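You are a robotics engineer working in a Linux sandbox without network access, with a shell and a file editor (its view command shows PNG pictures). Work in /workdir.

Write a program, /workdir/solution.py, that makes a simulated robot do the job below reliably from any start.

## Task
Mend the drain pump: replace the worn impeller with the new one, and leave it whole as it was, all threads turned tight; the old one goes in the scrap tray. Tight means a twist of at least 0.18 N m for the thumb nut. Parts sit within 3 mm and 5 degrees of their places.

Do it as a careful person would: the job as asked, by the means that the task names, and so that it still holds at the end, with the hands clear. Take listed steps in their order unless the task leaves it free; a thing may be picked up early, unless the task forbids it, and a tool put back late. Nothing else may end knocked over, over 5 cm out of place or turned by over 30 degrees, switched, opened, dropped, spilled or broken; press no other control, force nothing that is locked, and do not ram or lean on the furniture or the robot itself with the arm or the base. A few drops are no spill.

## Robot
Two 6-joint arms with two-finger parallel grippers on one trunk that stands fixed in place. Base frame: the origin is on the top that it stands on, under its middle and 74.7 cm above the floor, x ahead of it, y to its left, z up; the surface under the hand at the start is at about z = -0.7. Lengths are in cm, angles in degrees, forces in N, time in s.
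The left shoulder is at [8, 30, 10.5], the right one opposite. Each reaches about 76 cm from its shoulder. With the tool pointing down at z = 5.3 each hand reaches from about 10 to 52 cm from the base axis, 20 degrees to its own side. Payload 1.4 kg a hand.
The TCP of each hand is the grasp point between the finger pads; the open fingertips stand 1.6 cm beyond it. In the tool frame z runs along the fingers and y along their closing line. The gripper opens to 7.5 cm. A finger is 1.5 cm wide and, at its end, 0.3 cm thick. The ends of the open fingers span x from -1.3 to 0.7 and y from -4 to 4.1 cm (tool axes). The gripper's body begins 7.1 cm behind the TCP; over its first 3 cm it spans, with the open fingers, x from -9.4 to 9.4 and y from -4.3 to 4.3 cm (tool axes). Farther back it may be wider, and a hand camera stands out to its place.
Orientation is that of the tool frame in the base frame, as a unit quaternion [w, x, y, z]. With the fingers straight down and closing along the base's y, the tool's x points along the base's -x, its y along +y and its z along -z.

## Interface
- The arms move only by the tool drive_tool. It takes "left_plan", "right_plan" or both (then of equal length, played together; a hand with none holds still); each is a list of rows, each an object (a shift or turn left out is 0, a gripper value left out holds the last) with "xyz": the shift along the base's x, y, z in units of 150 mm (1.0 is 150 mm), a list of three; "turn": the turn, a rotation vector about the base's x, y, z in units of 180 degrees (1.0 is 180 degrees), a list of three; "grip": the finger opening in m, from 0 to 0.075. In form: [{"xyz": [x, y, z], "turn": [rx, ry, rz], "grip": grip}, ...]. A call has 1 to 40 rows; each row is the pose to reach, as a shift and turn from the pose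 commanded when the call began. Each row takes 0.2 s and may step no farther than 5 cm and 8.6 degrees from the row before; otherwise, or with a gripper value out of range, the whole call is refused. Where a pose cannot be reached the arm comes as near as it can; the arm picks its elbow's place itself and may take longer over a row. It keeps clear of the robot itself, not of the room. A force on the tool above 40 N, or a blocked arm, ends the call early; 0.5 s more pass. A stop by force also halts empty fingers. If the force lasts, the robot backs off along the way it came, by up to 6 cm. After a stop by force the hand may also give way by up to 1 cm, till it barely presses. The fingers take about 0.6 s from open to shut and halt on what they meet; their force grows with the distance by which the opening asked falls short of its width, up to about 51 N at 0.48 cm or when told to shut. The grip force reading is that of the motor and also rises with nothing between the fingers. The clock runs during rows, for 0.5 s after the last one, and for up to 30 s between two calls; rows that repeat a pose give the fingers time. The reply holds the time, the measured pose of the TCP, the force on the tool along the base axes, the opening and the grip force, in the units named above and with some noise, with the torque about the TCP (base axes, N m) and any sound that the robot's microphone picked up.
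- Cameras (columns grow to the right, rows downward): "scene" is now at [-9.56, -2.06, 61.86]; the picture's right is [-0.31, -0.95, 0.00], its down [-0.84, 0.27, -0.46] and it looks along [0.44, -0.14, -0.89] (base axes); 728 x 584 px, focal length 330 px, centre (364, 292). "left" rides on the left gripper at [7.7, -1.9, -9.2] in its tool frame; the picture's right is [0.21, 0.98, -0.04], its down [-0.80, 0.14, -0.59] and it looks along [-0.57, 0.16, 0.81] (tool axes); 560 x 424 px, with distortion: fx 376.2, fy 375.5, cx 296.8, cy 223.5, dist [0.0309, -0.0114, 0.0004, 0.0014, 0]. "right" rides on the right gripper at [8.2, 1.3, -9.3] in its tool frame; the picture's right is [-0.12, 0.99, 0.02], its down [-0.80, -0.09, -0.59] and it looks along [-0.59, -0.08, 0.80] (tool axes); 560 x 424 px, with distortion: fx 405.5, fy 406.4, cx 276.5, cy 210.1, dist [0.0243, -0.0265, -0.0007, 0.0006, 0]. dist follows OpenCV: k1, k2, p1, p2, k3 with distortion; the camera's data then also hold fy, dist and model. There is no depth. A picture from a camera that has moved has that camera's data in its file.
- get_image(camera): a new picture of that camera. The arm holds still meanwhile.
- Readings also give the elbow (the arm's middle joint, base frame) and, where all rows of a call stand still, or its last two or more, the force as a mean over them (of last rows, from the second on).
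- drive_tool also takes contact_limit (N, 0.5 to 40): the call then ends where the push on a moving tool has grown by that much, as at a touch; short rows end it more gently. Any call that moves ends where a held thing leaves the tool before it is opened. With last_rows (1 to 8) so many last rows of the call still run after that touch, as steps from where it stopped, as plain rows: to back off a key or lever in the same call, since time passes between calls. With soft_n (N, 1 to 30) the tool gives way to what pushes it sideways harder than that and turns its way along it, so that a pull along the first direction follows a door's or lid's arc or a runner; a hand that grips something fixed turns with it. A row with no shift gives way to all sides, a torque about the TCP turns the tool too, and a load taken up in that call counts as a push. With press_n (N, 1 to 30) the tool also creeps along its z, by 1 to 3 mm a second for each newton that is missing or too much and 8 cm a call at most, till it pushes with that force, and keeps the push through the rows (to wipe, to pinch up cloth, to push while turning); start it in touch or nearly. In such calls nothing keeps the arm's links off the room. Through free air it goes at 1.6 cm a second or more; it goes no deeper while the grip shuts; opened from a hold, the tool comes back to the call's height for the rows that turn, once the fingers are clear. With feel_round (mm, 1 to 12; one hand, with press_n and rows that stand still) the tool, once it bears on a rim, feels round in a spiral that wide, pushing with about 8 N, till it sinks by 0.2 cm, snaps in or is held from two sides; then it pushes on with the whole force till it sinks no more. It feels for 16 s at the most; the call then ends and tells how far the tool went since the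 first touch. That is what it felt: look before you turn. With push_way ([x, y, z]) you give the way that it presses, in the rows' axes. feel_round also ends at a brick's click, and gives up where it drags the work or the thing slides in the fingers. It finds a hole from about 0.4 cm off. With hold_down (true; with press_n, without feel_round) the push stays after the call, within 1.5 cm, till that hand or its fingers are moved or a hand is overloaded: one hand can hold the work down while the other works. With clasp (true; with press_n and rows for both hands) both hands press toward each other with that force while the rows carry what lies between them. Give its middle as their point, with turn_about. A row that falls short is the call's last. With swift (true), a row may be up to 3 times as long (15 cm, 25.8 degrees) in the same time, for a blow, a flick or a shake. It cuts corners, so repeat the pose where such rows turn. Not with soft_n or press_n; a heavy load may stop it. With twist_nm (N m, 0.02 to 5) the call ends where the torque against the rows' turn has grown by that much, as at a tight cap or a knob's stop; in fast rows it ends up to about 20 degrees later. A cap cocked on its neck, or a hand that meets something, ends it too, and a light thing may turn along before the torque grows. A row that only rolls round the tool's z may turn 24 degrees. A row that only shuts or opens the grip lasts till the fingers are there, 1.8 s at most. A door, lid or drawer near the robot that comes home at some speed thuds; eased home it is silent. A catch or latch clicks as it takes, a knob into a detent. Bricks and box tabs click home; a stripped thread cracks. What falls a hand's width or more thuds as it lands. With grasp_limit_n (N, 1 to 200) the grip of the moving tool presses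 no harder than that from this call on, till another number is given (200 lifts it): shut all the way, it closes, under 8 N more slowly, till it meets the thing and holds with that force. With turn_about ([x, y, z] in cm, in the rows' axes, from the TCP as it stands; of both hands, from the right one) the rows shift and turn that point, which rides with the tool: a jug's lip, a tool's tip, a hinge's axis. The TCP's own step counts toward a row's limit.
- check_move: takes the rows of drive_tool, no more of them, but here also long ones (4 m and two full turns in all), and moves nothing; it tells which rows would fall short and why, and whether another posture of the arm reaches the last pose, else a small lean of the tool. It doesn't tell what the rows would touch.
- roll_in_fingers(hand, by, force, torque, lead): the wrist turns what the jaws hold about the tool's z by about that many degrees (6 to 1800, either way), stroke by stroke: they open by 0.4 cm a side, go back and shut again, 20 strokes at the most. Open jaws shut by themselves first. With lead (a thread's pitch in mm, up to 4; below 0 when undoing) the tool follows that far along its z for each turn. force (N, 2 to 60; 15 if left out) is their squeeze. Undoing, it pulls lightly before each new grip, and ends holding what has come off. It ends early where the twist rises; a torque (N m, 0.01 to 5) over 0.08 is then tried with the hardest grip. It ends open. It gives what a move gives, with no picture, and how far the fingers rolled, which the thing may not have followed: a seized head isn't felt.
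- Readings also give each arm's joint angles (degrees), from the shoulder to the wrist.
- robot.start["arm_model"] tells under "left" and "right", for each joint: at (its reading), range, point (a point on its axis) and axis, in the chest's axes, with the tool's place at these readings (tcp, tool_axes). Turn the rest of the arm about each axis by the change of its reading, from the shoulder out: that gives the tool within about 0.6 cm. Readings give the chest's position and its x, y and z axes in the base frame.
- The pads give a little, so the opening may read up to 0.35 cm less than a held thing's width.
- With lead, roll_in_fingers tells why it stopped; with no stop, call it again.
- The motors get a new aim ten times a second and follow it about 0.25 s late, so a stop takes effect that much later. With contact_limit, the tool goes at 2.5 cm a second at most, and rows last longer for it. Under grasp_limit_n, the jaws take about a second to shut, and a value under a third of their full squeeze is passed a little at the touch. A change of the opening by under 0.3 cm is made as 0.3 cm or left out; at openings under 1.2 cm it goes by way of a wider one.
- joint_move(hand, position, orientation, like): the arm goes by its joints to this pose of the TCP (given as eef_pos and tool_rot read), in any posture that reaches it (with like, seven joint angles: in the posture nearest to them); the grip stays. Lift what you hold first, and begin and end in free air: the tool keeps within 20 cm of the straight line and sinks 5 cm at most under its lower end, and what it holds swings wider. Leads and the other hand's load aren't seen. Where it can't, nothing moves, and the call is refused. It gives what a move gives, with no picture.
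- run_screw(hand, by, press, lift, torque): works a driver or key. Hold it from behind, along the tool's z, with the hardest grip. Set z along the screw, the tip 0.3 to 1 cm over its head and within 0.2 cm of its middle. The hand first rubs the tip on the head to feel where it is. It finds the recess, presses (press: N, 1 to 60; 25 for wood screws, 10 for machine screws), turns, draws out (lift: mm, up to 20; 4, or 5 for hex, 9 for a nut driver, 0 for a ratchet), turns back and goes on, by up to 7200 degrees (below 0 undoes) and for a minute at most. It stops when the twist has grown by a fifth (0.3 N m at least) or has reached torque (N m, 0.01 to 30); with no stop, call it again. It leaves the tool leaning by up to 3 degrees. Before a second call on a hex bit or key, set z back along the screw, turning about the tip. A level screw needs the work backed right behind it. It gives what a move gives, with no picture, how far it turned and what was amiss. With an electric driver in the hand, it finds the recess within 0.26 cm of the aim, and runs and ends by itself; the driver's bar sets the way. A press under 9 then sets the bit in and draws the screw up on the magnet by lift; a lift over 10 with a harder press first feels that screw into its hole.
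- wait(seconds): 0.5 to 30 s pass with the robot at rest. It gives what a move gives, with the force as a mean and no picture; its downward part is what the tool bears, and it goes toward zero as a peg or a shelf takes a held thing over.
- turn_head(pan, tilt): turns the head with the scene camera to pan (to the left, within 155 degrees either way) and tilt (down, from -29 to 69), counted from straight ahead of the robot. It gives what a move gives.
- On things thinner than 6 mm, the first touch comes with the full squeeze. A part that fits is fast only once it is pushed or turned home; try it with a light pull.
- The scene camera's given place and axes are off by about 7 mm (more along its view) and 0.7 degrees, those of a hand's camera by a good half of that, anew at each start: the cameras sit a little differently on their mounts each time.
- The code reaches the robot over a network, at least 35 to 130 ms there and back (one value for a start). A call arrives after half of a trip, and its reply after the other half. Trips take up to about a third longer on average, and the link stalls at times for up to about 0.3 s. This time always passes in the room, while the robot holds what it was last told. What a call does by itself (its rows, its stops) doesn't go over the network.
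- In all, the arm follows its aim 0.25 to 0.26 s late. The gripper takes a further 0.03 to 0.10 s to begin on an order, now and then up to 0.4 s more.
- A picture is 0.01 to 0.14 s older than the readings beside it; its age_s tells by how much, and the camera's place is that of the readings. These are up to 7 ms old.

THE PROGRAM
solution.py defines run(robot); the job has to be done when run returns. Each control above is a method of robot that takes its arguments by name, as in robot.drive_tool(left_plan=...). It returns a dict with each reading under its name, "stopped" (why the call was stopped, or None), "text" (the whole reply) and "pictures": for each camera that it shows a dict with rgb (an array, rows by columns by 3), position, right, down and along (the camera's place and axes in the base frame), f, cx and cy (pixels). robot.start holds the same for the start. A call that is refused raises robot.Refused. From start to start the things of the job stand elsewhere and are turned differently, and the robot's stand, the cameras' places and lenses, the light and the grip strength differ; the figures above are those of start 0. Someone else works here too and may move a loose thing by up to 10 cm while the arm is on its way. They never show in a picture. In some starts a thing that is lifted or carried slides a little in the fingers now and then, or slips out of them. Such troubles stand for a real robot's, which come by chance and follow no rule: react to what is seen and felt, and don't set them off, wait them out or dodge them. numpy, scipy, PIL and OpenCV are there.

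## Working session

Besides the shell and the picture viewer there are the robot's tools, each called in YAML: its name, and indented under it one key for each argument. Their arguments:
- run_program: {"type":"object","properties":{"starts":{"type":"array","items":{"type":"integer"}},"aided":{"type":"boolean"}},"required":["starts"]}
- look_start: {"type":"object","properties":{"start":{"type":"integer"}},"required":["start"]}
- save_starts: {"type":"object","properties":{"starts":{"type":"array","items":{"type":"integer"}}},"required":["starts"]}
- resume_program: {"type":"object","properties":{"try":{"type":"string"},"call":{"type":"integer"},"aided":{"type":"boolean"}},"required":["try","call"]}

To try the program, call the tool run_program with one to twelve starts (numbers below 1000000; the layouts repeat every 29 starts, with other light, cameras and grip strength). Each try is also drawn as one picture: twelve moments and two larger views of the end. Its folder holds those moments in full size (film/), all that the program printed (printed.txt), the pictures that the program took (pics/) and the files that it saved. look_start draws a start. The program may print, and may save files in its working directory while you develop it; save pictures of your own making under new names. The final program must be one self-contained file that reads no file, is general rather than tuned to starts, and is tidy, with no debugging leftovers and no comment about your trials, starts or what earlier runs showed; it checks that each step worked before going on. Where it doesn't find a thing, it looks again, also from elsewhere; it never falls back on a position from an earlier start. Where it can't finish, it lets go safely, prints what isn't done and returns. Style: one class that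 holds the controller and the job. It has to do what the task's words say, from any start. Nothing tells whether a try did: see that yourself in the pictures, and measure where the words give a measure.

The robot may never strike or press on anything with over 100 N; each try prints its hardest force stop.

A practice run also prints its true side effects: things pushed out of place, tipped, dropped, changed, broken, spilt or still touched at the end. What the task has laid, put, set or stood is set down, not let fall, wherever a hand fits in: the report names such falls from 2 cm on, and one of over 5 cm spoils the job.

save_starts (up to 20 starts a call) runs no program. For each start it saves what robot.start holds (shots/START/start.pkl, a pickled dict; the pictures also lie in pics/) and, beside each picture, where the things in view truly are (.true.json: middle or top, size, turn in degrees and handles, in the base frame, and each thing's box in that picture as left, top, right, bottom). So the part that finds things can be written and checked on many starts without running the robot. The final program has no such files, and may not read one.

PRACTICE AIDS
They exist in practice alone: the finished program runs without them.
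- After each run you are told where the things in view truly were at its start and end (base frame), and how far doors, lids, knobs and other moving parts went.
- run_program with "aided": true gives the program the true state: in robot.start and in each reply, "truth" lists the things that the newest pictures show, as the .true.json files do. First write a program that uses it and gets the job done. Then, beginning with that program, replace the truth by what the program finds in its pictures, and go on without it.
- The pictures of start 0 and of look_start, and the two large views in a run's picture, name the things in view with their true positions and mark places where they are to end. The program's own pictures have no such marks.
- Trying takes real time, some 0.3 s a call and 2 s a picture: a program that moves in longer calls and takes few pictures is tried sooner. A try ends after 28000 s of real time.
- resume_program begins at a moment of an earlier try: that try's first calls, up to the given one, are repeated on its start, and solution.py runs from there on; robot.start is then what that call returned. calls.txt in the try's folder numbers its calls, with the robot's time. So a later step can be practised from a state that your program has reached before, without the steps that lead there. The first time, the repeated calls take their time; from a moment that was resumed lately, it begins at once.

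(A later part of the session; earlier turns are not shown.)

```bash
cd /workdir && cat src/c_job.py | sed -n 1,620p
```

```text
# ---------------------------------------------------------------- the job

# For each kind of part: its colour; its width between the fingers, the height of the fingertips
# over its foot and how many degrees off its y axis they may close; in how many steps of a full turn
# it fits; and the heights over its seat at which it first meets the pump and is free of it.
KINDS = {
    "thumb nut": dict(colour="blue", width=2.45, tips=0.6, slant=90, fold=24, entry=1.57, free=2.6),
    "clamp bar": dict(colour="grey", width=4.14, tips=0.4, slant=0, fold=1, entry=2.92, free=3.8),
    "housing": dict(colour="grey", width=2.9, tips=4, slant=30, fold=1, entry=1.2, free=4.5),
    "shaft clip": dict(colour="red", width=1.48, tips=0.3, slant=90, fold=24, entry=0.73, free=3.5),
    "worn impeller": dict(colour="brown", width=1.52, tips=1.75, slant=90, fold=4, entry=3.11, free=4),
    "new impeller": dict(colour="white", width=1.52, tips=1.75, slant=90, fold=4, entry=3.11, free=4),
}
VIVID = ("red", "blue")
PITCH = 0.1
THREAD = 0.65
TIGHT = 0.18
GOOD_MATCH, SURE_MATCH = 0.5, 0.66


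class PumpRepair:
    """The controller and the job. A step that fails raises RuntimeError."""

    def __init__(self, robot):
        self.robot, self.reading = robot, robot.start
        self.random = np.random.default_rng(0)
        self.arms = [Record(side=side, errors=ARM_ERRORS[0], anchor=base_error(ARM_ERRORS[0]), match=0)
                     for side in BASES]
        for self.arm in self.arms:
            self.arm.command = self.read_pose(self.arm)
            picture = robot.start["pictures"][self.arm.side]
            self.arm.mount = self.arm.stated_mount = inv(self.arm.command) @ camera_pose(picture)
            self.fit_fingers(make_view(picture, camera_pose(picture)))
        self.table = Record(name="table", solids=[TABLE], pose=up(-0.5), margin=0)
        self.trunk = Record(name="trunk", solids=sized("trunk"), pose=SAME, margin=0.2)
        self.mast = Record(name="mast", solids=sized("trunk")[2:3], pose=SAME, margin=2.5)
        self.feet = Record(name="foot plates", solids=sized("foot plates"), pose=SAME, margin=0.2)
        self.leaflet = Record(name="leaflet", pose=None, margin=0.6)
        self.tray = Record(name="scrap tray", solids=sized("scrap tray"), pose=None, margin=0.5,
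                           colour="yellow", width=10, fold=2, where="table")
        self.pump = Record(name="pump", pose=None, margin=0)
        self.plate = Record(name="base plate", solids=sized("base plate"), pose=None, margin=0)
        seats = [("thumb nut", (STUD, 0, 7.6)), ("thumb nut", (-STUD, 0, 7.6)),
                 ("clamp bar", (0, 0, 7.09)), ("housing", (0, 0, 3.93)), ("shaft clip", (0, 0, 6.59)),
                 ("worn impeller", (0, 0, 4.12)), ("new impeller", (0, 0, 4.12))]
        self.parts = [Record(name=name, seat=np.array(seat), pose=None, where="pump", margin=0,
                             **KINDS[name]) for name, seat in seats]
        *self.nuts, self.bar, self.housing, self.clip, self.worn, self.new = self.parts
        self.new.where = "table"
        self.walls = Record(name="walls", solids=[], pose=SAME, margin=0)
        self.part, self.held, self.strangers, self.wood = None, None, [], {}
        self.cells = np.stack(np.meshgrid(np.arange(-12, 56, 0.5), np.arange(-70, 70, 0.5),
                                          indexing="ij"), -1)
        self.bare = np.zeros(self.cells.shape[:2], bool)
        self.set_scale(1.0)

    # ------------------------------------------------------------ what is where

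    def set_scale(self, scale):
        self.scale = scale
        for thing in (self.pump, *self.parts):
            thing.solids = sized(thing.name, scale)
        if self.pump.pose is not None:
            self.set_pump(self.pump.pose)

    def set_pump(self, pose):
        self.pump.pose = self.plate.pose = pose
        for part in self.assembly()[2:]:
            part.pose = self.seat(part)

    def seat(self, part):
        return self.pump.pose @ shift(part.seat * self.scale)

    def assembly(self):
        return [self.pump, self.plate] + [part for part in self.parts if part.where == "pump"]

    def miss(self, part):
        """Forget the pose of a part that has fallen, but for the search."""
        part.pose, part.last_seen, part.where = None, part.pose, "fallen"

    def things(self, *but):
        """The things of the job that stand at a known place."""
        return [thing for thing in (self.leaflet, self.tray, self.pump, self.plate, *self.parts)
                if thing.pose is not None and all(thing is not other for other in (self.held, *but))]

    def obstacles(self, *but):
        """All that the working arm has to keep clear of, apart from the table."""
        idle = self.body(self.idle_arm())
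        strangers = [stranger for stranger in self.strangers
                     if clearance(np.r_[place(stranger.pose), 1][None], self.things()) > 0]
        return [*self.things(*but), self.trunk, self.mast, self.feet, self.walls, *strangers,
                lumps(idle[idle[:, 3] > 0.7])]

    def idle_arm(self):
        return self.arms[self.arm is self.arms[0]]

    def body(self, arm):
        """Balls that fill an arm and its hand as they stand."""
        joints = joint_angles(arm.side, self.read_pose(arm)) + arm.errors[:6]
        links = arm.anchor @ link_poses(arm.side, joints)
        hand = carry_balls(links[-1], hand_balls(self.reading[arm.side + "_finger_gap"]))
        return np.vstack([arm_balls(links), hand])

    def on_table(self, spots):
        return np.concatenate([spots, 0 * spots[..., :1] + self.table.pose[2, 3]], -1)

    # ------------------------------------------------------------ moving an arm

    def call(self, control, **arguments):
        try:
            reply = getattr(self.robot, control)(**arguments)
        except self.robot.Refused as refusal:
            raise RuntimeError(f"{control} was refused: {refusal}") from refusal
        if "left_eef_pos" in reply:
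            self.reading = reply
        return reply

    def read(self, name):
        return self.reading[f"{self.arm.side}_{name}"]

    def read_pose(self, arm):
        pose = shift(self.reading[arm.side + "_eef_pos"])
        pose[:3, :3] = Rotation.from_quat(np.roll(self.reading[arm.side + "_tool_rot"], -1)).as_matrix()
        return pose

    def true(self, pose):
        """Where the tool truly is when it reads this pose."""
        arm = self.arm
        return arm.anchor @ tool_pose(arm.side, joint_angles(arm.side, pose) + arm.errors[:6])

    def tool(self):
        return self.true(self.read_pose(self.arm))

    def aim(self):
        return self.true(self.arm.command)

    def joints(self, poses):
        """The joint readings at which the tool truly has these poses."""
        return joint_angles(self.arm.side, inv(self.arm.anchor) @ poses) - self.arm.errors[:6]

    def in_reach(self, poses, spare=3 * DEG):
        joints = self.joints(poses)
        return ((joints > JOINT_RANGES[0] + spare) & (joints < JOINT_RANGES[1] - spare)).all(-1)

    def leaned(self, poses):
        """The poses, with the fingers swung outward just as far as it takes to reach them."""
        poses = np.array(poses)
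        outward = (place(poses) - BASES[self.arm.side]) * (1, 1, 0)
        axis = np.cross(outward / norm(outward, axis=-1, keepdims=True), Z)
        for _ in range(12):
            swing = turn(axis * 3 * DEG * ~self.in_reach(poses)[..., None])
            poses = shift(place(poses)) @ swing @ shift(-place(poses)) @ poses
        return poses

    def room(self, poses, gap, things, load=None):
        """How clear arm, hand and load stay of the things at each pose; -inf out of reach."""
        room = np.full(poses.shape[:-2], -np.inf)
        fine = self.in_reach(poses, 2 * DEG)
        if fine.any():
            balls = hand_balls(gap)
            if load:
                balls = np.vstack([balls, carry_balls(load.hold, part_balls(load))])
            hand = carry_balls(poses[fine], balls)
            limbs = arm_balls(link_poses(self.arm.side, self.joints(poses[fine])))
            wrist, upper = hand[:, :11, None], limbs[:, None, :6]
            apart = norm((wrist - upper)[..., :3], axis=-1) - wrist[..., 3] - upper[..., 3]
            room[fine] = np.minimum(clearance(np.concatenate([hand, limbs[:, 6:]], 1), things),
                                    3 * apart.min((1, 2)) + 0.5)
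        return room

    def drive(self, poses, gap=None, **options):
        """Take the tool through the poses, a row for each; tells why it stopped early, if so."""
        arm, poses = self.arm, np.array(poses)
        if not self.in_reach(poses, -8 * DEG).all():
            raise RuntimeError("a pose is out of the arm's reach")
        targets = tool_pose(arm.side, self.joints(poses))
        for first in range(0, len(targets), 40):
            rows, last = [], np.zeros(3)
            for target in targets[first:first + 40]:
                twist = rotation(target @ inv(arm.command))
                if norm(twist - last) > np.pi:
                    twist *= 1 - 2 * np.pi / norm(twist)
                last = twist
                rows.append({"xyz": ((place(target) - place(arm.command)) / 15).round(7).tolist(),
                             "turn": (twist / np.pi).round(7).tolist()})
            if gap is not None:
                rows[0]["grip"] = min(gap, 7.5) / 100
            stopped = self.call("drive_tool", **{arm.side + "_plan": rows}, **options)["stopped"]
            arm.command = self.read_pose(arm) if stopped or "short by" in self.reading["text"] else target
            if stopped:
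                break
        if self.held and self.read("finger_force") < 15:
            self.call("wait", seconds=1.5)
        if self.held and self.read("finger_gap") < 0.35 * self.held.span:
            part, self.held = self.held, None
            part.pose = self.tool() @ part.hold
            self.miss(part)
            raise RuntimeError(f"the {part.name} slipped out of the fingers")
        if stopped and "twist_nm" not in options:
            raise RuntimeError(stopped)
        return stopped

    def glide(self, goal, step=1.0):
        self.drive(line(self.aim(), goal, step))

    def grip(self, gap):
        self.drive([self.aim()], gap)

    def rise(self, height, step=0.7):
        self.drive(self.leaned(line(self.aim(), up(height) @ self.aim(), step)))

    def settle(self, goal, within=0.12, point=(0, 0, 0)):
        """Correct for the joints' friction till this point of the tool is at its goal."""
        for _ in range(4):
            tool = self.tool()
            here, there = carry(tool, [point])[0], carry(goal, [point])[0]
            twist = rotation(goal @ inv(tool))
            twist *= abs(twist) > np.array([0.7, 0.7, 8 * within]) * DEG
            if norm((there - here) * (1, 1, 0.4)) < within and not twist.any():
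                return
            aim = shift(there - here) @ turn(twist, here) @ self.aim()
            if norm(place(aim) - place(goal)) > 0.9:
                return
            self.glide(aim, 0.7)

    def find_way(self, goal, gap, margin):
        """Rows of a low way to a pose that keeps clear of everything known, or None."""
        side, start = self.arm.side, self.aim()
        things, ends = [self.table, *self.obstacles()], np.array([start, goal])
        inward = (BASES[side] - place(ends)) * (1, 1, 0)
        inward -= 22 * inward / norm(inward, axis=1, keepdims=True)
        best = Record(spare=[])
        ways = [(0, 0), *product((0, 0.5, 1), (7, 11, 14, 17, 19, 21))]
        for attempt in range(200):
            if attempt < len(ways):
                pull, height = ways[attempt]
                lifted = self.leaned(shift(pull * inward) @ up(np.maximum(height - ends[:, 2, 3], 0)) @ ends)
                stops = self.joints(np.array([start, *lifted, goal]))
            else:
                stops = best.stops.copy()
                stops[1:3] += (self.random.normal(size=(2, 6)) * self.random.random((2, 1))
                               * (12, 12, 10, 12, 8, 50) * DEG)
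            stops[1:3] = np.clip(stops[1:3], JOINT_RANGES[0] + 3 * DEG, JOINT_RANGES[1] - 3 * DEG)
            path = self.true(tool_pose(side, joint_path(side, stops)))
            room = self.room(path, gap, things, self.held)
            gone = np.r_[0, np.cumsum(norm(np.diff(place(path), axis=0), axis=1))]
            wanted = np.minimum(room[0] + 0.2 * gone, room[-1] + 0.2 * (gone[-1] - gone))
            wanted = np.clip(wanted - 0.3, -3, margin)
            spare = [(room - least)[2:].min(initial=0) for least in (wanted - 0.6 * abs(wanted), wanted)]
            if spare > best.spare:
                best = Record(spare=spare, stops=stops, path=path)
            if not any(spare):
                break
        self.note("travel", attempt, best.spare[-1])  #D
        return best.path[::-2][::-1] if best.spare[0] > -0.15 else None

    def travel(self, goal, gap=None, margin=1.5):
        """Go to a pose round all that is in the way."""
        self.arm.anchor = base_error(self.arm.errors)
        way = self.find_way(goal, max(gap or 0, self.read("finger_gap")), margin)
        if way is None:
            raise RuntimeError("there is no clear way for the arm")
        self.drive(way, gap)
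        command, reading = self.arm.command, self.read_pose(self.arm)
        self.arm.command = (shift(0.3 * (place(reading) - place(command)))
                            @ turn(0.3 * rotation(reading @ inv(command)), place(command)) @ command)

    def stand_clear(self):
        """Shift the hand sideways if it stands close to the leaflet."""
        if self.room(self.aim()[None], 7.5, [self.leaflet])[0] < 3:
            ways = carry(spin(Z, np.arange(0, 360, 15) * DEG), np.outer(range(1, 7), X))
            poses = self.leaned(shift(ways) @ self.aim())
            self.drive(poses[self.room(poses, 7.5, self.obstacles()).sum(1).argmax()])

    def parked(self, inward=0):
        """The hand's pose when drawn up and back, and swung by this angle toward the other arm."""
        base = BASES[self.arm.side]
        return self.leaned(shift(base) @ spin(Z, -inward * np.sign(base[1])) @ shift((19, 0, 19)) @ DOWN)

    def make_way(self, inward):
        """Park an arm before it is known what stands below it."""
        self.stand_clear()
        self.rise(19 - self.tool()[2, 3])
        self.travel(self.parked(inward))

    def touch_down(self, limit):
        """Lower the hand in small steps till something bears it."""
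        for _ in range(int(limit / 0.35) + 1):
            before = self.tool()[2, 3]
            self.rise(-0.35)
            if before - self.tool()[2, 3] < 0.12:
                return
        raise RuntimeError("nothing bears the part where it should rest")

    # ------------------------------------------------------------ seeing

    def finger_mask(self, view, tool, gap):
        layer = np.zeros_like(view.mask)
< truncated lines 299-380 >
...slid in them."""
        part, tool = self.held, self.tool()
        part.pose = tool @ part.hold
        sight_line = tool @ spin(Y, -35 * DEG)
        twist = (0.5 if part is self.bar else 3) * DEG
        firm = self.fit([view], [part], sight_line, np.array([0.2, 0.03, 0.02, 0.01, 0.02, twist]), 2)
        slid = self.fit([view], [part], sight_line, np.array([0.4, 0.03, 0.4, 0.02, 0.1, twist]), 15)
        motion, match = slid if slid[1] > firm[1] + 0.08 else firm
        if match > GOOD_MATCH:
            part.pose = motion @ part.pose
            part.hold = inv(tool) @ part.pose
        self.note("hold", part.name, firm[1], slid[1], place(part.hold), part.hold[:2, 2] / DEG, _cmp(part.name, part.pose, part.solids))  #D
        return match > GOOD_MATCH

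    def colours(self, view):
        """The view's colour layers, by the colour that the top has in it."""
        spots = self.cells[self.bare] if self.bare.any() else self.cells[44:84, 60:220]
        pixels = project(view, self.on_table(spots)).reshape(-1, 2)
        pixels = pixels[lookup(view.mask | silhouette(view, self.things()), pixels, 1) == 0]
        if len(pixels) > 150 or view.camera not in self.wood:
            tones = view.image[pixels[:, 1].astype(int), pixels[:, 0].astype(int)]
            self.wood[view.camera] = np.log(np.median(tones if len(tones) else view.image[0], 0) + 8)
        return colours(view, self.wood[view.camera])

    def shows(self, view, thing, match):
        """Whether a fit is to be believed; one of a small part also has to have its colour."""
        inside = silhouette(view, [thing]) > view.mask
        tint = self.colours(view)[thing.colour][inside].sum() / (inside.sum() + 1)
        return match > GOOD_MATCH and (tint > 0.4 or thing.colour not in VIVID)

    def find_pump(self, view):
        """Find the pump in a head picture by its two blue nuts."""
        layer = self.colours(view)["blue"] & (silhouette(view, [self.leaflet]) == 0)
        spots = [(area, unproject(view, centre, self.table.pose[2, 3] + PLATE + 9))
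                 for area, centre, _ in patches(layer)]
        spots = [spot for area, spot in spots if 1.5 < area / pixels_per_cm(view, spot) ** 2 < 10]
        best = (0.4, None, 1.0)
        for pair in combinations(sorted(spots, key=lambda spot: spot[1]), 2):
            way = pair[0] - pair[1]
            if 0.85 < norm(way) / (2 * STUD) < 1.15:
                self.set_scale(norm(way) / (2 * STUD))
                self.set_pump(shift(np.mean(pair, 0) - 9 * Z) @ spin(Z, np.arctan2(way[1], way[0])))
                motion, match = self.fit_pump(view, 0.5, 5)
                if match > best[0]:
                    best = (match, self.pump.pose, self.scale)
        if best[1] is None:
            for thing in self.assembly():
                thing.pose = None
            return False
        self.set_scale(best[2])
        self.set_pump(best[1])
        return True

    def map_bench(self, view):
        """Find the rim of the bench; there may be a wall wherever it isn't the robot's side."""
        self.walls.pose = shift(self.on_table(self.pump.pose[:2, 3])) @ spin(Z, heading(self.pump.pose))
        mask = view.mask | grown(silhouette(view, [self.leaflet, self.feet]), 3)
        self.rim = xs, ys = find_rim(Record(**{**vars(view), "mask": mask}), self.walls.pose)
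        self.walls.solids = [box(*span, (-50, 99)) for span in (
            (xs, (ys[1], 200)), ((-200, xs[0]), (-99, 99)), ((xs[1], 200), (-99, 99)))]

    def inside_rim(self, points):
        """How far inside the bench's rim the points are."""
        local, (low, high) = carry(inv(self.walls.pose), points)[..., :2], np.transpose(self.rim)
        return np.minimum(local - low, high - local).min(-1)

    def map_table(self, view):
        """Note where a head picture shows the bare top, and where things that aren't the job's."""
        wood = cv2.medianBlur(self.colours(view)["wood"].astype(np.uint8), 5)
        known = silhouette(view, [*self.things(), self.feet] + [self.held] * bool(self.held))
        covered = grown(view.mask | known, 2)
        pixels = project(view, self.on_table(self.cells))
        self.bare = np.where(lookup(covered, pixels, 1), self.bare, lookup(wood, pixels) > 0)
        self.strangers = [stranger for stranger in self.strangers
                          if not lookup(wood > covered, project(view, [place(stranger.pose)]))]
        for area, centre, patch in patches(grown(grown(wood | covered, 6) == 0, 6)):
            spot = unproject(view, centre, self.table.pose[2, 3] + 2)
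            radius = np.sqrt(area / np.pi) / pixels_per_cm(view, spot)
            if 2 < radius < 6 and wood[grown(patch, 6) > patch].mean() > 0.4:
                self.strangers = [other for other in self.strangers if norm(place(other.pose) - spot) > 2]
                self.strangers.append(Record(solids=[drum(radius, (-2, 4))], pose=shift(spot), margin=0))

    def taken(self, view, *but):
        """The pixels that show the robot or a known thing."""
        robot = [self.trunk, self.feet, *(lumps(self.body(arm)[:11]) for arm in self.arms)]
        return silhouette(view, robot + self.things(self.tray, *but) + [self.held] * bool(self.held))

    def tint(self, view, thing):
        """The pixels that have a thing's colour and don't belong to a look-alike."""
        alike = [other for other in self.things(thing) if other.name == thing.name]
        alike += self.strangers * (thing.colour in VIVID)
        return self.colours(view)[thing.colour] > silhouette(view, alike)

    def seek(self, view, thing):
        """Search a whole picture for a thing that lies flat; sets its pose if it is there."""
        open_view = (view.mask | self.taken(view, thing)) == 0
        guesses = []
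        for area, centre, patch in patches(self.tint(view, thing) & open_view):
            spot = unproject(view, centre, self.table.pose[2, 3] + 0.6)
            pose = shift(self.on_table(spot[:2]))
            whole = silhouette(view, [Record(solids=thing.solids, pose=pose)]).sum()
            if not 0.3 * whole < area < 2.5 * whole or self.inside_rim([spot]) < 1:
                continue
            for yaw in np.arange(0, 360 / thing.fold, 15) * DEG:
                guess = Record(solids=thing.solids, pose=pose @ spin(Z, yaw))
                for _ in range(3):
                    shape = silhouette(view, [guess])
                    moments = cv2.moments(shape & open_view)
                    if moments["m00"]:
                        middle = np.array([moments["m10"], moments["m01"]]) / moments["m00"]
                        guess.pose = shift(spot - unproject(view, middle, spot[2])) @ guess.pose
                guesses.append(((shape & patch).sum() / (shape | patch).sum(), guess.pose))
        best = (1.1, None)
        for overlap, thing.pose in sorted(guesses, key=lambda entry: -entry[0])[:8]:
            pose, match = self.fit_lying(view, thing)
            self.note("  seek", thing.name, view.camera, overlap, match, place(pose))  #D
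            if overlap + match > best[0] and min(overlap, match) > 0.45:
                best = (overlap + match, pose)
        thing.pose = best[1]
        return thing.pose is not None

    def clues(self, view, thing):
        """A layer that tells how much each pixel speaks for a lost thing, from -1 to 1."""
        wood, taken = self.colours(view)["wood"], self.taken(view, thing, self.plate)
        doubtful = silhouette(view, [self.leaflet]) if thing.colour in VIVID else taken
        clues = np.where(self.tint(view, thing), 1 - 0.7 * doubtful, -0.3 - 0.7 * (wood > taken))
        return cv2.GaussianBlur(clues * (view.mask == 0), (0, 0), 1.5)

    def seek_fallen(self, views, thing, spot):
        """Search several pictures for a thing that lies anyhow near a spot; sets its pose if so."""
        points = np.vstack([inner_points(thing, self.random) for _ in range(2)])
        middle, balls = shift(points.mean(0)), self.random.permutation(part_balls(thing))[:60]
        others = [self.table, self.trunk, self.feet, *self.things(self.leaflet)]

        def merit(poses):
            afloat = abs(clearance(carry_balls(poses, balls), others))
            return support(views, carry(poses, points)).mean((0, -1)) - 0.3 * np.maximum(afloat - 0.2, 0)

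        def shaken(poses, size, count):
            steps = self.random.normal(size=(len(poses), count, 6)) * np.linspace(0, size, count)[:, None]
            return poses[:, None] @ middle @ shift(steps[..., :3]) @ turn(0.4 * steps[..., 3:]) @ inv(middle)

        def fitted(pose):
            thing.pose = pose
            thing.pose = pose = self.fit(views, [thing], pose @ middle, leeway(0.7, 10))[0] @ pose
            counts = np.array([len(visible_edges(view, [thing], others[3:])) + 1 for view in views])
            matches = [self.fit([view], [thing], pose @ middle, leeway(0.15, 0.3))[1] for view in views]
            match = np.average(matches, weights=counts)
            return (match + 0.3 * merit(pose) - 0.5) * counts.sum(), match, pose

        steps = self.random.normal(size=(2, 5000, 3))
        poses = shift(spot + 2.5 * steps[0]) @ turn(1.6 * steps[1]) @ inv(middle)
        poses = poses[np.argsort(-merit(poses))[:60]]
        for size in np.geomspace(1.5, 0.2, 20):
            poses = shaken(poses, size, 25)
            poses = poses[range(60), merit(poses).argmax(1)]
        poses, fits = poses[np.argsort(-merit(poses))[:24]], []
        ways_up = (SAME, turn(np.pi * Y, place(thing.solids[0].pose)))
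        for _ in range(3):
            fits = sorted([*fits, *map(fitted, poses.reshape(-1, 4, 4))], key=lambda fit: -fit[0])
            poses = shaken(np.array([fit[2] @ way for fit in fits[:3] for way in ways_up]), 0.5, 3)
        evidence, match, pose = fits[0]
        self.note("fallen", thing.name, len(views), evidence, match, merit(pose), _cmp(thing.name, pose, thing.solids))  #D
        thing.pose = pose if evidence > 20 and match > GOOD_MATCH and merit(pose) > 0.1 else None
        return thing.pose is not None

    def fit_lying(self, view, thing):
        """The pose in which the view shows a thing that lies flat near its known place."""
        foot = shift(self.on_table(thing.pose[:2, 3])) @ up(TRAY_FLOOR * (thing.where == "tray"))
        thing.pose = foot @ spin(Z, heading(thing.pose))
        spread = np.array([0.5, 0.5, 0.1, 0.3 * DEG, 0.3 * DEG, 6 * DEG])
        motion, match = self.fit([view], [thing], foot, spread, 6)
        return motion @ thing.pose, match

    def face_outlet(self, view):
        """Turn the housing's pose to where the view shows the outlet, which alone tells its turn."""
        housing, fits = self.housing, []
        for housing.pose in housing.pose @ spin(Z, np.arange(0, 360, 3) * DEG):
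            outlet = Record(solids=housing.solids[-1:], pose=housing.pose)
            edges = carry_edges(inv(outlet.pose), visible_edges(view, [outlet], self.things(self.leaflet)))
            _, match = align([(view, edges)], outlet.pose, leeway(0.03, 0.5), 3)
            fits.append((len(edges) * (match - 0.45) + 10 * (not fits), outlet.pose))
        housing.pose = max(fits, key=lambda fit: fit[0])[1]
        self.note("outlet", fits[0][0], max(fit[0] for fit in fits[3:-2]), np.argmax([fit[0] for fit in fits]))  #D

    def seated(self, view, part):
        """Whether the view shows a part in its place on the pump; if not, it counts as fallen."""
        seat, fits = self.seat(part), []
        part.pose, part.where = seat, "pump"
        self.take_bearings(view)
        for yaw in range(0, 90, 5) if part.fold == 4 else [0]:
            part.pose = seat @ spin(Z, yaw * DEG)
            motion, match = self.fit([view], [part], seat, leeway(0.1, 1.5), 3)
            fits.append((motion @ part.pose, match))
        part.pose, match = max(fits, key=lambda fit: fit[1])
        if part is self.housing:
            self.face_outlet(view)
        error = inv(seat) @ part.pose
        self.note("seated", part.name, match, place(error), rotation(error) / DEG, _cmp(part.name, seat, part.solids))  #D
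        askew = max(tilt(error), abs(heading(error)) * (part.fold == 1))
        there = self.shows(view, part, match) and norm(place(error)) < 0.3 and askew < 5 * DEG
        part.pose, part.where = (seat, "pump") if there else (None, "fallen")
        return there

    def inspect(self, spot, views):
        """Bring the hand camera to a clear view of a spot, from another side than in the views."""
        gap = self.read("finger_gap") if self.held else 7.5
        points = spot + 4 * np.array([0 * X, X, -X, Y, -Y])
        ways = spin(Z, self.random.uniform(0, 2 * np.pi, 600)) @ spin(Y, self.random.uniform(-0.5, 0.3, 600))
        poses = shift(spot) @ ways @ shift(self.random.uniform((-22, 0, 7), (0, 0, 20), (600, 3))) @ DOWN
        poses = poses[self.room(poses, gap, [self.table, *self.obstacles()], self.held) > 3.5]
        eyes = place(poses @ self.arm.mount)
        clear = [1 - hidden(points, eye, self.obstacles()).mean() for eye in eyes]
        fresh = np.min([norm(eyes - place(view.pose), axis=1) for view in views], axis=0)
        worth = (self.sight(poses, points, gap) * clear + 0.03 * np.minimum(fresh, 15)
                 - 0.025 * norm(eyes - spot, axis=1))
        for pose in poses[np.argsort(-worth)[:3]]:
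            if self.find_way(pose, gap, 4) is not None:
                return self.travel(pose, None if self.held else gap, 4)

    def search(self, thing):
        """Look for a lost thing wherever it can still be, first where its colour shows."""
        air = carry(self.pump.pose, np.mgrid[-8:9:1.5, -8:9:1.5, 1:13:1.5].reshape(3, -1).T)
        spots = np.vstack([self.on_table(self.cells.reshape(-1, 2)) + 0.8 * Z, air])
        inside = clearance(np.c_[spots, 0 * spots[:, 0]][:, None], [self.leaflet, self.plate]) < 0
        spots = spots[(self.inside_rim(spots) > 1) & ~inside]
        around = spots[:, None] + corners(drum(0.5 * thing.solids[0].half[1], (0, 0)))[::2]
        hope = -0.015 * norm((spots - place(thing.last_seen))[:, :2], axis=1)
        views, votes, dropped = [], 0, thing.where == "fallen" and thing is not self.tray
        for _ in range(20):
            head = self.overview()
            views.append(self.look())
            if (self.seated(views[-1], thing) if dropped
                    else self.seek(views[-1], thing) or self.seek(head, thing)):
                return head
            head.clues, views[-1].clues = self.clues(head, thing), self.clues(views[-1], thing)
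            clues = support([head, views[-1]], around)
            votes += (np.maximum(clues.mean(-1) - 0.3, 0) + 2 * np.minimum(clues.max(-1) + 0.3, 0)).sum(0)
            spot = spots[(hope + np.tanh(votes)).argmax()]
            showing = [view for view in views if not lookup(view.mask, project(view, [spot]), 1)]
            self.note("inspect", thing.name, spot, votes[(hope + np.tanh(votes)).argmax()], len(showing))  #D
```

```bash
cd /workdir && sed -n 299,382p src/c_job.py
```

```text
        for sign, (low, high) in product(SIGNS, ((-1.3, 2), (-5, -0.4))):
            outer = FINGER[(FINGER[:, 2] > low) & (FINGER[:, 2] < high)]
            if high < 0:
                outer = np.vstack([outer, (0.6, 2.6, -7), (-9, 2.6, -6)])
            points = (np.vstack([outer, outer * (1, 0, 1)]) + gap / 2 * Y) * (1, sign, 1)
            fill_hull(layer, project(view, carry(tool, points)))
        return grown(layer, 3)

    def look(self):
        """A picture from the working hand."""
        picture = self.call("get_image", camera=self.arm.side)["pictures"][self.arm.side]
        view = make_view(picture, self.tool() @ self.arm.mount)
        view.camera, view.mask = self.arm.side, self.finger_mask(view, self.tool(), self.read("finger_gap"))
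        if self.held:
            self.held.pose = self.tool() @ self.held.hold
        return view

    def overview(self):
        """A picture from the head."""
        picture = self.call("get_image", camera="scene")["pictures"]["scene"]
        view = make_view(picture, camera_pose(picture))
        view.camera, view.mask = "scene", silhouette(view, [self.trunk])
        for *centre, radius in np.vstack([self.body(arm) for arm in self.arms]):
            cv2.circle(view.mask, project(view, [centre])[0].astype(int).tolist(),
                       int((radius + 1) * pixels_per_cm(view, centre)), 1, -1)
        edges = carry_edges(inv(view.pose), visible_edges(view, [self.feet]))
        motion, match = align([(view, edges)], view.pose, [0.5, 0.5, 1] + [0.5 * DEG] * 3, 10,
                              dark_inside=True)
        if match > GOOD_MATCH:
            view.pose = inv(motion) @ view.pose
        self.note("overview", match, len(edges))  #D
        return view

    def fit_fingers(self, view):
        """Correct the camera's place on the hand by the outline of the fingers."""
        arm, edges = self.arm, finger_edges(self.read("finger_gap"))
        arm.view = Record(**{**vars(view), "pose": SAME})
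        edges = carry_edges(inv(arm.stated_mount), edges)
        for reach in (25, 12):
            motion, match = align([(arm.view, edges)], SAME, leeway(0.35, 0.3), reach, dark_inside=True)
            if match > arm.match:
                arm.match, arm.mount = match, arm.stated_mount @ inv(motion)
            self.note("fingers", arm.side, match, place(arm.stated_mount @ inv(motion)), rotation(motion) / DEG)  #D

    def fit(self, views, things, frame, spread, tries=1):
        """The motion that takes the things to where the views show them, and its match."""
        others = [thing for thing in (*self.things(self.leaflet), self.held)
                  if thing and all(thing is not own for own in things)]

        def sights(motion):
            moved = [Record(solids=thing.solids, pose=motion @ thing.pose) for thing in things]
            return [(view, carry_edges(inv(motion @ frame), visible_edges(view, moved, others)))
                    for view in views]

        reach = np.clip(max(spread[:3]) * pixels_per_cm(views[0], place(frame)), 2, 10)
        first, best = sights(SAME), (SAME, -1)
        for attempt in range(tries):
            guess = self.random.normal(size=6) * spread * (attempt > 1)
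            found = align(first, frame, spread, min(reach, 3) if attempt == 1 else reach, guess)
            best = max(best, found, key=lambda fit: fit[1])
            if best[1] > SURE_MATCH and attempt:
                break
        motion, match = align(sights(best[0]), best[0] @ frame, spread, 2)
        self.trace(views[0], things, motion @ best[0], others, match, len(first[0][1]))  #D
        return motion @ best[0], match

    def fit_pump(self, view, spread, tries):
        frame = self.pump.pose @ up(6)
        return self.fit([view], self.assembly(), frame, leeway(spread, 2.5 * spread), tries)

    def take_bearings(self, view):
        """Tie the arm's place to the pump as the view shows it."""
        motion, match = self.fit_pump(view, 0.15, 4)
        if match < SURE_MATCH:
            motion, match = max((motion, match), self.fit_pump(view, 0.35, 20), key=lambda fit: fit[1])
        if match > GOOD_MATCH:
            self.arm.anchor = inv(motion) @ self.arm.anchor
            view.pose = inv(motion) @ view.pose
        return match > GOOD_MATCH

    def check_hold(self, view):
        """Measure how the held part sits in the fingers; it may have slid in them."""
        part, tool = self.held, self.tool()
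        part.pose = tool @ part.hold
```

```bash
cd /workdir && sed -n '620,$p' src/c_job.py | head -330
```

```text
            self.note("inspect", thing.name, spot, votes[(hope + np.tanh(votes)).argmax()], len(showing))  #D
            if len(showing) > 3 and self.seek_fallen(showing[-5:], thing, spot):
                return head
            hope -= 0.15 * (norm(spots - spot, axis=1) < 6)
            self.inspect(place(self.seat(thing)) if dropped and len(views) % 6 == 1 else spot, views)
        raise RuntimeError(f"the {thing.name} is not to be seen")

    def find(self, thing):
        """Find a lost thing and note how it lies."""
        self.map_table(self.search(thing))
        if thing.where == "pump":
            return
        flat = tilt(thing.pose) < 4 * DEG and thing.pose[2, 3] < self.table.pose[2, 3] + 0.35
        thing.where = "table" if flat else "fallen"
        if thing is self.worn and self.tray.pose is not None:
            if (abs(carry(inv(self.tray.pose) @ thing.pose, part_balls(thing)[:, :3])) < (6.5, 5, 5)).all():
                thing.where = "tray"
        if thing is self.bar and thing.pose[:3, 0] @ thing.last_seen[:3, 0] < 0:
            thing.pose = thing.pose @ HALF_TURN
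        self.note("found", thing.name, thing.where, _cmp(thing.name, thing.pose, thing.solids))  #D

    # ------------------------------------------------------------ getting ready

    def survey(self):
        """Find the things of the job and calibrate the nearer arm on the pump."""
        views = [self.overview()]
        self.leaflet.pose, size = find_leaflet(views[0], self.table.pose[2, 3])
        self.leaflet.solids = sized("leaflet", size)
        self.arm = self.arms[int(self.reading["head pan, tilt"][0] < 0)]
        swings = [45, 85, 0]
        while not self.find_pump(views[-1]):
            if not swings:
                raise RuntimeError("the pump is not to be seen")
            self.make_way(swings.pop(0) * DEG)
            views.append(self.overview())
        self.map_bench(views[-1])
        self.arm = min(self.arms, key=lambda arm: norm(place(self.pump.pose) - BASES[arm.side]))
        self.stand_clear()
        self.calibrate()
        views.append(self.overview())
        missing = [thing for thing in (self.tray, self.new)
                   if not any(self.seek(view, thing) for view in views[::-1])]
        for view in views:
            self.map_table(view)
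        for thing in missing:
            thing.last_seen = self.pump.pose
            self.find(thing)
        self.free_tray()

    def free_tray(self):
        """Swing the idle arm outward if it stands by the tray and the walls leave room."""
        self.arm, swings = self.idle_arm(), np.array([-30, -20]) * DEG
        if abs(self.tray.pose[1, 3] - BASES[self.arm.side][1]) < 30:
            for swing in swings[self.room(self.parked(swings), 7.5, self.obstacles()) > 3][:1]:
                with suppress(RuntimeError):
                    self.make_way(swing)
        self.arm = self.idle_arm()

    def sight(self, poses, points, gap):
        """The share of the points that the hand camera would see from each pose."""
        view = Record(**{**vars(self.arm.view), "pose": self.arm.mount})
        pixels = project(view, carry(inv(poses), points))
        return (lookup(self.finger_mask(view, SAME, gap), pixels, 1) == 0).mean(-1)

    def landmarks(self):
        return np.vstack([carry(thing.pose, part_balls(thing)[:, :3]) for thing in self.assembly()])

    def calibrate(self):
        """Look at the pump from several sides; solve for the arm's errors and the pump's place."""
        arm, rough, visited, sightings = self.arm, self.pump.pose, [], []
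        while len(sightings) < 7:
            margin = 2.5 if len(sightings) < 3 else 2
            poses = self.leaned([shift(place(self.pump.pose)) @ spin(Z, yaw * DEG)
                                 @ shift((-back, 0, height)) @ spin(Y, -lean * DEG) @ DOWN
                                 for yaw in range(0, 360, 15) for back, height, lean in
                                 ((0, 15.5, 0), (4, 15.5, 0), (8, 15, 10), (12, 13, 20), (12, 7, 10))])
            seen = self.sight(poses, self.landmarks(), 7.5)
            seen *= self.room(poses, 7.5, self.obstacles()) > margin
            if len(visited) > 20 or not seen.any():
                raise RuntimeError("the hand camera can't make out the pump")
            poses, seen = poses[seen > 0.7 * seen.max()], seen[seen > 0.7 * seen.max()]
            joints = self.joints(poses) * (1, 1, 1, 1, 1, 0.4)
            if visited:
                worth = seen * norm(joints[:, None] - visited, axis=2).min(1)
            else:
                worth = seen - 0.3 * abs(joints[:, 5]) - tilt(poses @ DOWN)
            visited.append(joints[worth.argmax()])
            if self.find_way(poses[worth.argmax()], 7.5, margin) is None:
                continue
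            self.travel(poses[worth.argmax()], 7.5, margin)
            view = self.look()
            self.fit_fingers(view)
            view.pose = self.tool() @ arm.mount
            motion, match = self.fit_pump(view, 1.2 / (1 + 0.6 * len(sightings)), 50)
            if match > GOOD_MATCH:
                view.pose, view.joints = inv(motion) @ view.pose, joint_angles(arm.side, self.read_pose(arm))
                view.scale, view.pump = self.measure_scale(view), inv(view.pose) @ self.pump.pose
                sightings.append(view)
                self.set_scale(np.median([view.scale for view in sightings]))
                rough = rough @ self.face_pump(sightings)
                self.solve_arm(sightings, rough)

    def measure_scale(self, view):
        """The size of the pump at which it seems just as far off as its plate, which is of one size."""
        for _ in range(3):
            spread, frame = leeway(0.4, 0.1), self.pump.pose
            plate, pump = (norm(place(inv(view.pose) @ self.fit([view], things, frame, spread, 4)[0] @ frame))
                           for things in ([self.plate], [self.pump, *self.assembly()[2:]]))
            self.set_scale(self.scale * plate / pump)
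            view.pose = inv(self.fit_pump(view, 0.4, 5)[0]) @ view.pose
        return self.scale

    def face_pump(self, views):
        """Fit the pump to each view both ways round; keeps the better and tells its turn."""
        def fits(way):
            for view in views:
                view.pose = self.pump.pose @ inv(view.pump @ way)
                motion, match = self.fit_pump(view, 0.3, 2)
                yield match, inv(view.pose) @ motion @ self.pump.pose

        tried = [(*zip(*fits(way)), way) for way in (SAME, HALF_TURN)]
        _, poses, way = max(tried, key=lambda entry: sum(entry[0]))
        self.note("face", [np.mean(entry[0]) for entry in tried])  #D
        for view, view.pump in zip(views, poses):
            view.pose = self.pump.pose @ inv(view.pump)
        return way

    def solve_arm(self, views, rough):
        """Fit the arm's errors and the pump's pose to the views and to the head's rough pose."""
        arm = self.arm
        joints, seen = np.array([view.joints for view in views]), np.array([view.pump for view in views])
        usual = np.r_[ARM_ERRORS[0], place(rough), heading(rough)]
        spread = np.r_[ARM_ERRORS[1], 0.25, 0.25, 0.3, 0.7 * DEG]

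        def pump(state):
            return shift(state[11:14]) @ spin(Z, state[14])

        def misfit(state):
            cameras = base_error(state) @ tool_pose(arm.side, joints + state[:6]) @ arm.mount
            error = inv(pump(state) @ up(6)) @ cameras @ seen @ up(6)
            return np.r_[place(error).ravel() / 0.08, rotation(error).ravel() / (0.25 * DEG),
                         (state - usual) / spread]

        state = least_squares(misfit, usual, loss="soft_l1", f_scale=2, x_scale=spread).x
        self.note("solve", state[:6] / DEG, state[6:9], state[9:11] / DEG, round(self.scale, 4), "rms", misfit(state)[:-15].reshape(2, -1).std(1))  #D
        arm.errors, arm.anchor = state[:11], base_error(state)
        self.set_pump(pump(state))
        self.table.pose = up(state[13] - PLATE)

    # ------------------------------------------------------------ taking a part

    def rate(self, poses, part):
        """How good the hand's poses at a part are: clear of all else, and easy on the wrist."""
        gap, near = self.opening(part), [thing for thing in self.assembly() if thing is not part]
        close = self.room(poses, gap, near)
        far = np.minimum(self.room(poses, gap, self.obstacles(part, *near)),
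                         self.room(self.leaned(up(part.free) @ poses), gap, self.obstacles(part, *near)))
        worth = 3 * np.minimum(close, 0.5) + np.minimum(far, 2.5) - 0.4 * abs(self.joints(poses)[:, 5])
        return np.where(np.minimum(close, far) > -0.3, worth, -np.inf)

    def rate_at_pump(self, poses, part):
        """Like rate, but the camera should also see the pump, and a nut needs room to turn."""
        worth = self.rate(poses, part) + 3 * self.sight(up(2) @ poses, self.landmarks(), part.width)
        if part.name == "thumb nut":
            worth -= 20 * norm(poses[:, None, :3, 0] - self.stroke(part)[:, :3, 0], axis=2).min(1)
        return worth

    def choose(self, options, worth, part):
        if np.isinf(worth.max()):
            raise RuntimeError(f"there is no room for the hand at the {part.name}")
        return options[worth.argmax()]

    def opening(self, part):
        return part.span + OPENING

    def grasps(self, part):
        """The tool's poses in the frame of a part at which the fingers can take it."""
        angles = np.arange(0, 360, 15)
        angles = angles[np.minimum(angles % 180, -angles % 180) <= part.slant] * DEG
        return spin(Z, angles) @ shift((-0.15, 0, part.tips * self.scale + FINGERTIP)) @ DOWN

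    def odd_grasp(self, part):
        """A grasp from any side, by which the part can be set down as upright as may be."""
        options, worth = [(None, 0)], [-np.inf]
        for span, grasps, bites in random_grasps(part, self.random):
            tools, others = part.pose @ grasps, self.obstacles(part)
            fine = self.room(tools, span + 0.3, [part, self.table]) > 0.1
            way = [tools, tools @ up(-2), tools @ up(-4), up(part.free) @ tools]
            rooms = np.min([self.room(poses[fine], span + OPENING, others) for poses in way], axis=0)
            for grasp, bite, room in zip(grasps[fine], bites[fine], rooms):
                if room > -0.2:
                    options.append((grasp, span))
                    worth.append(2 * min(room, 0.5) + min(bite, 0.6) - 0.1 * norm(place(grasp)) - 0.1 * span
                                 - 0.3 * tilt(grasp @ DOWN) - 2 * tilt(resting(part, grasp, span)))
        grasp, part.span = self.choose(options, np.array(worth), part)
        self.note("odd", part.name, part.span, place(grasp), tilt(grasp @ DOWN) / DEG, tilt(part.pose @ grasp @ DOWN) / DEG, np.isfinite(worth).sum())  #D
        return grasp

    def reach_into_pump(self, part):
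        """Bring the open fingers round a part that sits on the pump."""
        grasps = self.grasps(part)
        grasp = self.choose(grasps, self.rate_at_pump(part.pose @ grasps, part), part)
        self.travel(self.leaned(up(part.free) @ part.pose @ grasp), self.opening(part))
        if not self.take_bearings(self.look()):
            raise RuntimeError(f"the pump doesn't look as it should at the {part.name}")
        self.glide(part.pose @ grasp)
        self.settle(part.pose @ grasp)
        self.take_bearings(self.look())

    def reach_for(self, part):
        """Bring the open fingers round a loose part, following it if it is moved.

        Tells whether the grasp is a square one, by which the part can be fitted.
        """
        grasps = self.grasps(part)
        later = self.rate_at_pump(self.seat(part) @ grasps, part) if part.fold == 1 else 0
        for _ in range(6):
            if part.pose is None:
                self.find(part)
            part.span = part.width * self.scale
            worth, yaw = self.rate(part.pose @ grasps, part) + later, heading(part.pose)
            square = part.where != "fallen" and np.isfinite(worth.max())
            grasp = grasps[worth.argmax()] if square else self.odd_grasp(part)
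            self.travel(self.leaned(part.pose @ grasp @ up(-4)), self.opening(part))
            if self.follow(part) > 1:
                continue
            if square and part is not self.bar:
                grasp = spin(Z, yaw - heading(part.pose)) @ grasp
            self.glide(part.pose @ grasp @ up(-1.8))
            self.glide(part.pose @ grasp)
            self.settle(part.pose @ grasp)
            if self.follow(part) < 0.3:
                return square
            self.glide(self.leaned(self.aim() @ up(-4)))
        raise RuntimeError(f"the {part.name} is not where it was seen")

    def follow(self, thing):
        """Look at a loose thing from the hand; tells how far it is from where it was thought."""
        view, before, fits = self.look(), thing.pose, []
        if thing.where == "fallen":
            motion, match = self.fit([view], [thing], before, leeway(0.2, 0.5), 6)
            fits.append((motion @ before, match + 0.1))
        else:
            yaws = np.arange(0, 90, 15) * DEG if thing.fold == 4 else [0]
            for yaw, slide in product(yaws, np.linspace(-2, 2, 9) if thing is self.bar else [0]):
                thing.pose = before @ spin(Z, yaw) @ shift(slide * X)
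                fits.append(self.fit_lying(view, thing))
        thing.last_seen = before
        thing.pose, match = max(fits, key=lambda fit: fit[1])
        self.note("follow", thing.name, match, place(thing.pose) - place(before), _cmp(thing.name, thing.pose, thing.solids))  #D
        if not self.shows(view, thing, match):
            thing.pose = None
            if thing.where == "fallen" or not self.seek(view, thing):
                return np.inf
        if thing is self.housing:
            self.face_outlet(view)
        change = inv(before) @ thing.pose
        return norm(place(change)) + 2 * abs(heading(change)) * (thing.fold == 1)

    def close_on(self, part):
        self.grip(0)
        if abs(self.read("finger_gap") - part.span) > 0.25 + 0.12 * part.span:
            self.grip(self.opening(part))
            raise RuntimeError(f"the fingers didn't close on the {part.name}")

    def take(self, part):
        """Take a part off the pump or from where it lies; tells whether the grasp is square."""
        part.span, square = part.width * self.scale, True
        if part.where == "pump":
            self.reach_into_pump(part)
            if part.name == "thumb nut":
                self.unscrew(part)
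        else:
            square = self.reach_for(part)
        part.hold = inv(self.tool()) @ part.pose
        self.close_on(part)
        if square:
            part.hold = shift(-Y * carry(part.hold, [part.tips * Z])[0]) @ part.hold
        if square and part is self.bar:
            part.hold = spin(Z, -np.arctan(part.hold[1, 0] / part.hold[0, 0])) @ part.hold
        self.held, part.where = part, "hand"
        self.rise(part.free, 0.4)
        self.check_hold(self.look())
        return square

    # ------------------------------------------------------------ the nuts

    def stroke(self, nut):
        """The hand's poses, counter-clockwise, over the widest turn that it can give a nut."""
        angles = np.arange(0, 720, 4) * DEG
        poses = self.seat(nut) @ spin(Z, angles) @ self.grasps(nut)[0]
        free = self.room(poses, self.opening(nut) - 0.5, self.things(nut, self.leaflet)) > 0
        free &= self.room(poses, 0, self.obstacles(*self.assembly())) > 0.7
        free &= self.in_reach(poses, 5 * DEG)
        runs = np.flatnonzero(np.diff(np.r_[0, free, 0])).reshape(-1, 2)
        first, last = max(runs, key=np.ptp, default=(0, 0))
        if last - first < 8:
            raise RuntimeError("there is no room to turn the thumb nut")
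        return poses[first:last]

    def swing(self, poses, gap=None, **options):
        """Run along a stroke from where the hand is to its end."""
        here = np.argmin(norm(rotation(poses @ inv(self.aim())), axis=1))
        return self.drive([self.aim(), *poses[here:][::-5][::-1]], gap, swift=True, **options)

    def unscrew(self, nut):
        """Turn a nut back till a light pull lifts it."""
        stroke, turns = self.stroke(nut), 0
        self.note("stroke", 4 * len(stroke))  #D
        while turns < 2 * THREAD / PITCH:
            poses = up(min(turns * PITCH, THREAD)) @ stroke
            self.swing(poses[::-1], self.opening(nut) - 0.5)
            self.close_on(nut)
            self.swing(poses)
            turns += (len(stroke) - 1) / 90
            if turns * PITCH > THREAD + 0.02:
                before = self.tool()[2, 3]
                self.rise(0.9, 0.3)
                self.note("pull", turns, self.tool()[2, 3] - before)  #D
                if self.tool()[2, 3] - before > 0.4:
                    nut.pose = self.tool() @ inv(self.grasps(nut)[0])
                    return
                self.rise(-0.9)
        raise RuntimeError("the thumb nut doesn't come off")

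    def screw_tight(self, nut):
        """Run a nut down its stud till it resists, then tighten it."""
        stroke, turns, snug = self.stroke(nut), 0, False
        self.held, nut.where = None, "pump"
        while turns < 2 * THREAD / PITCH:
```

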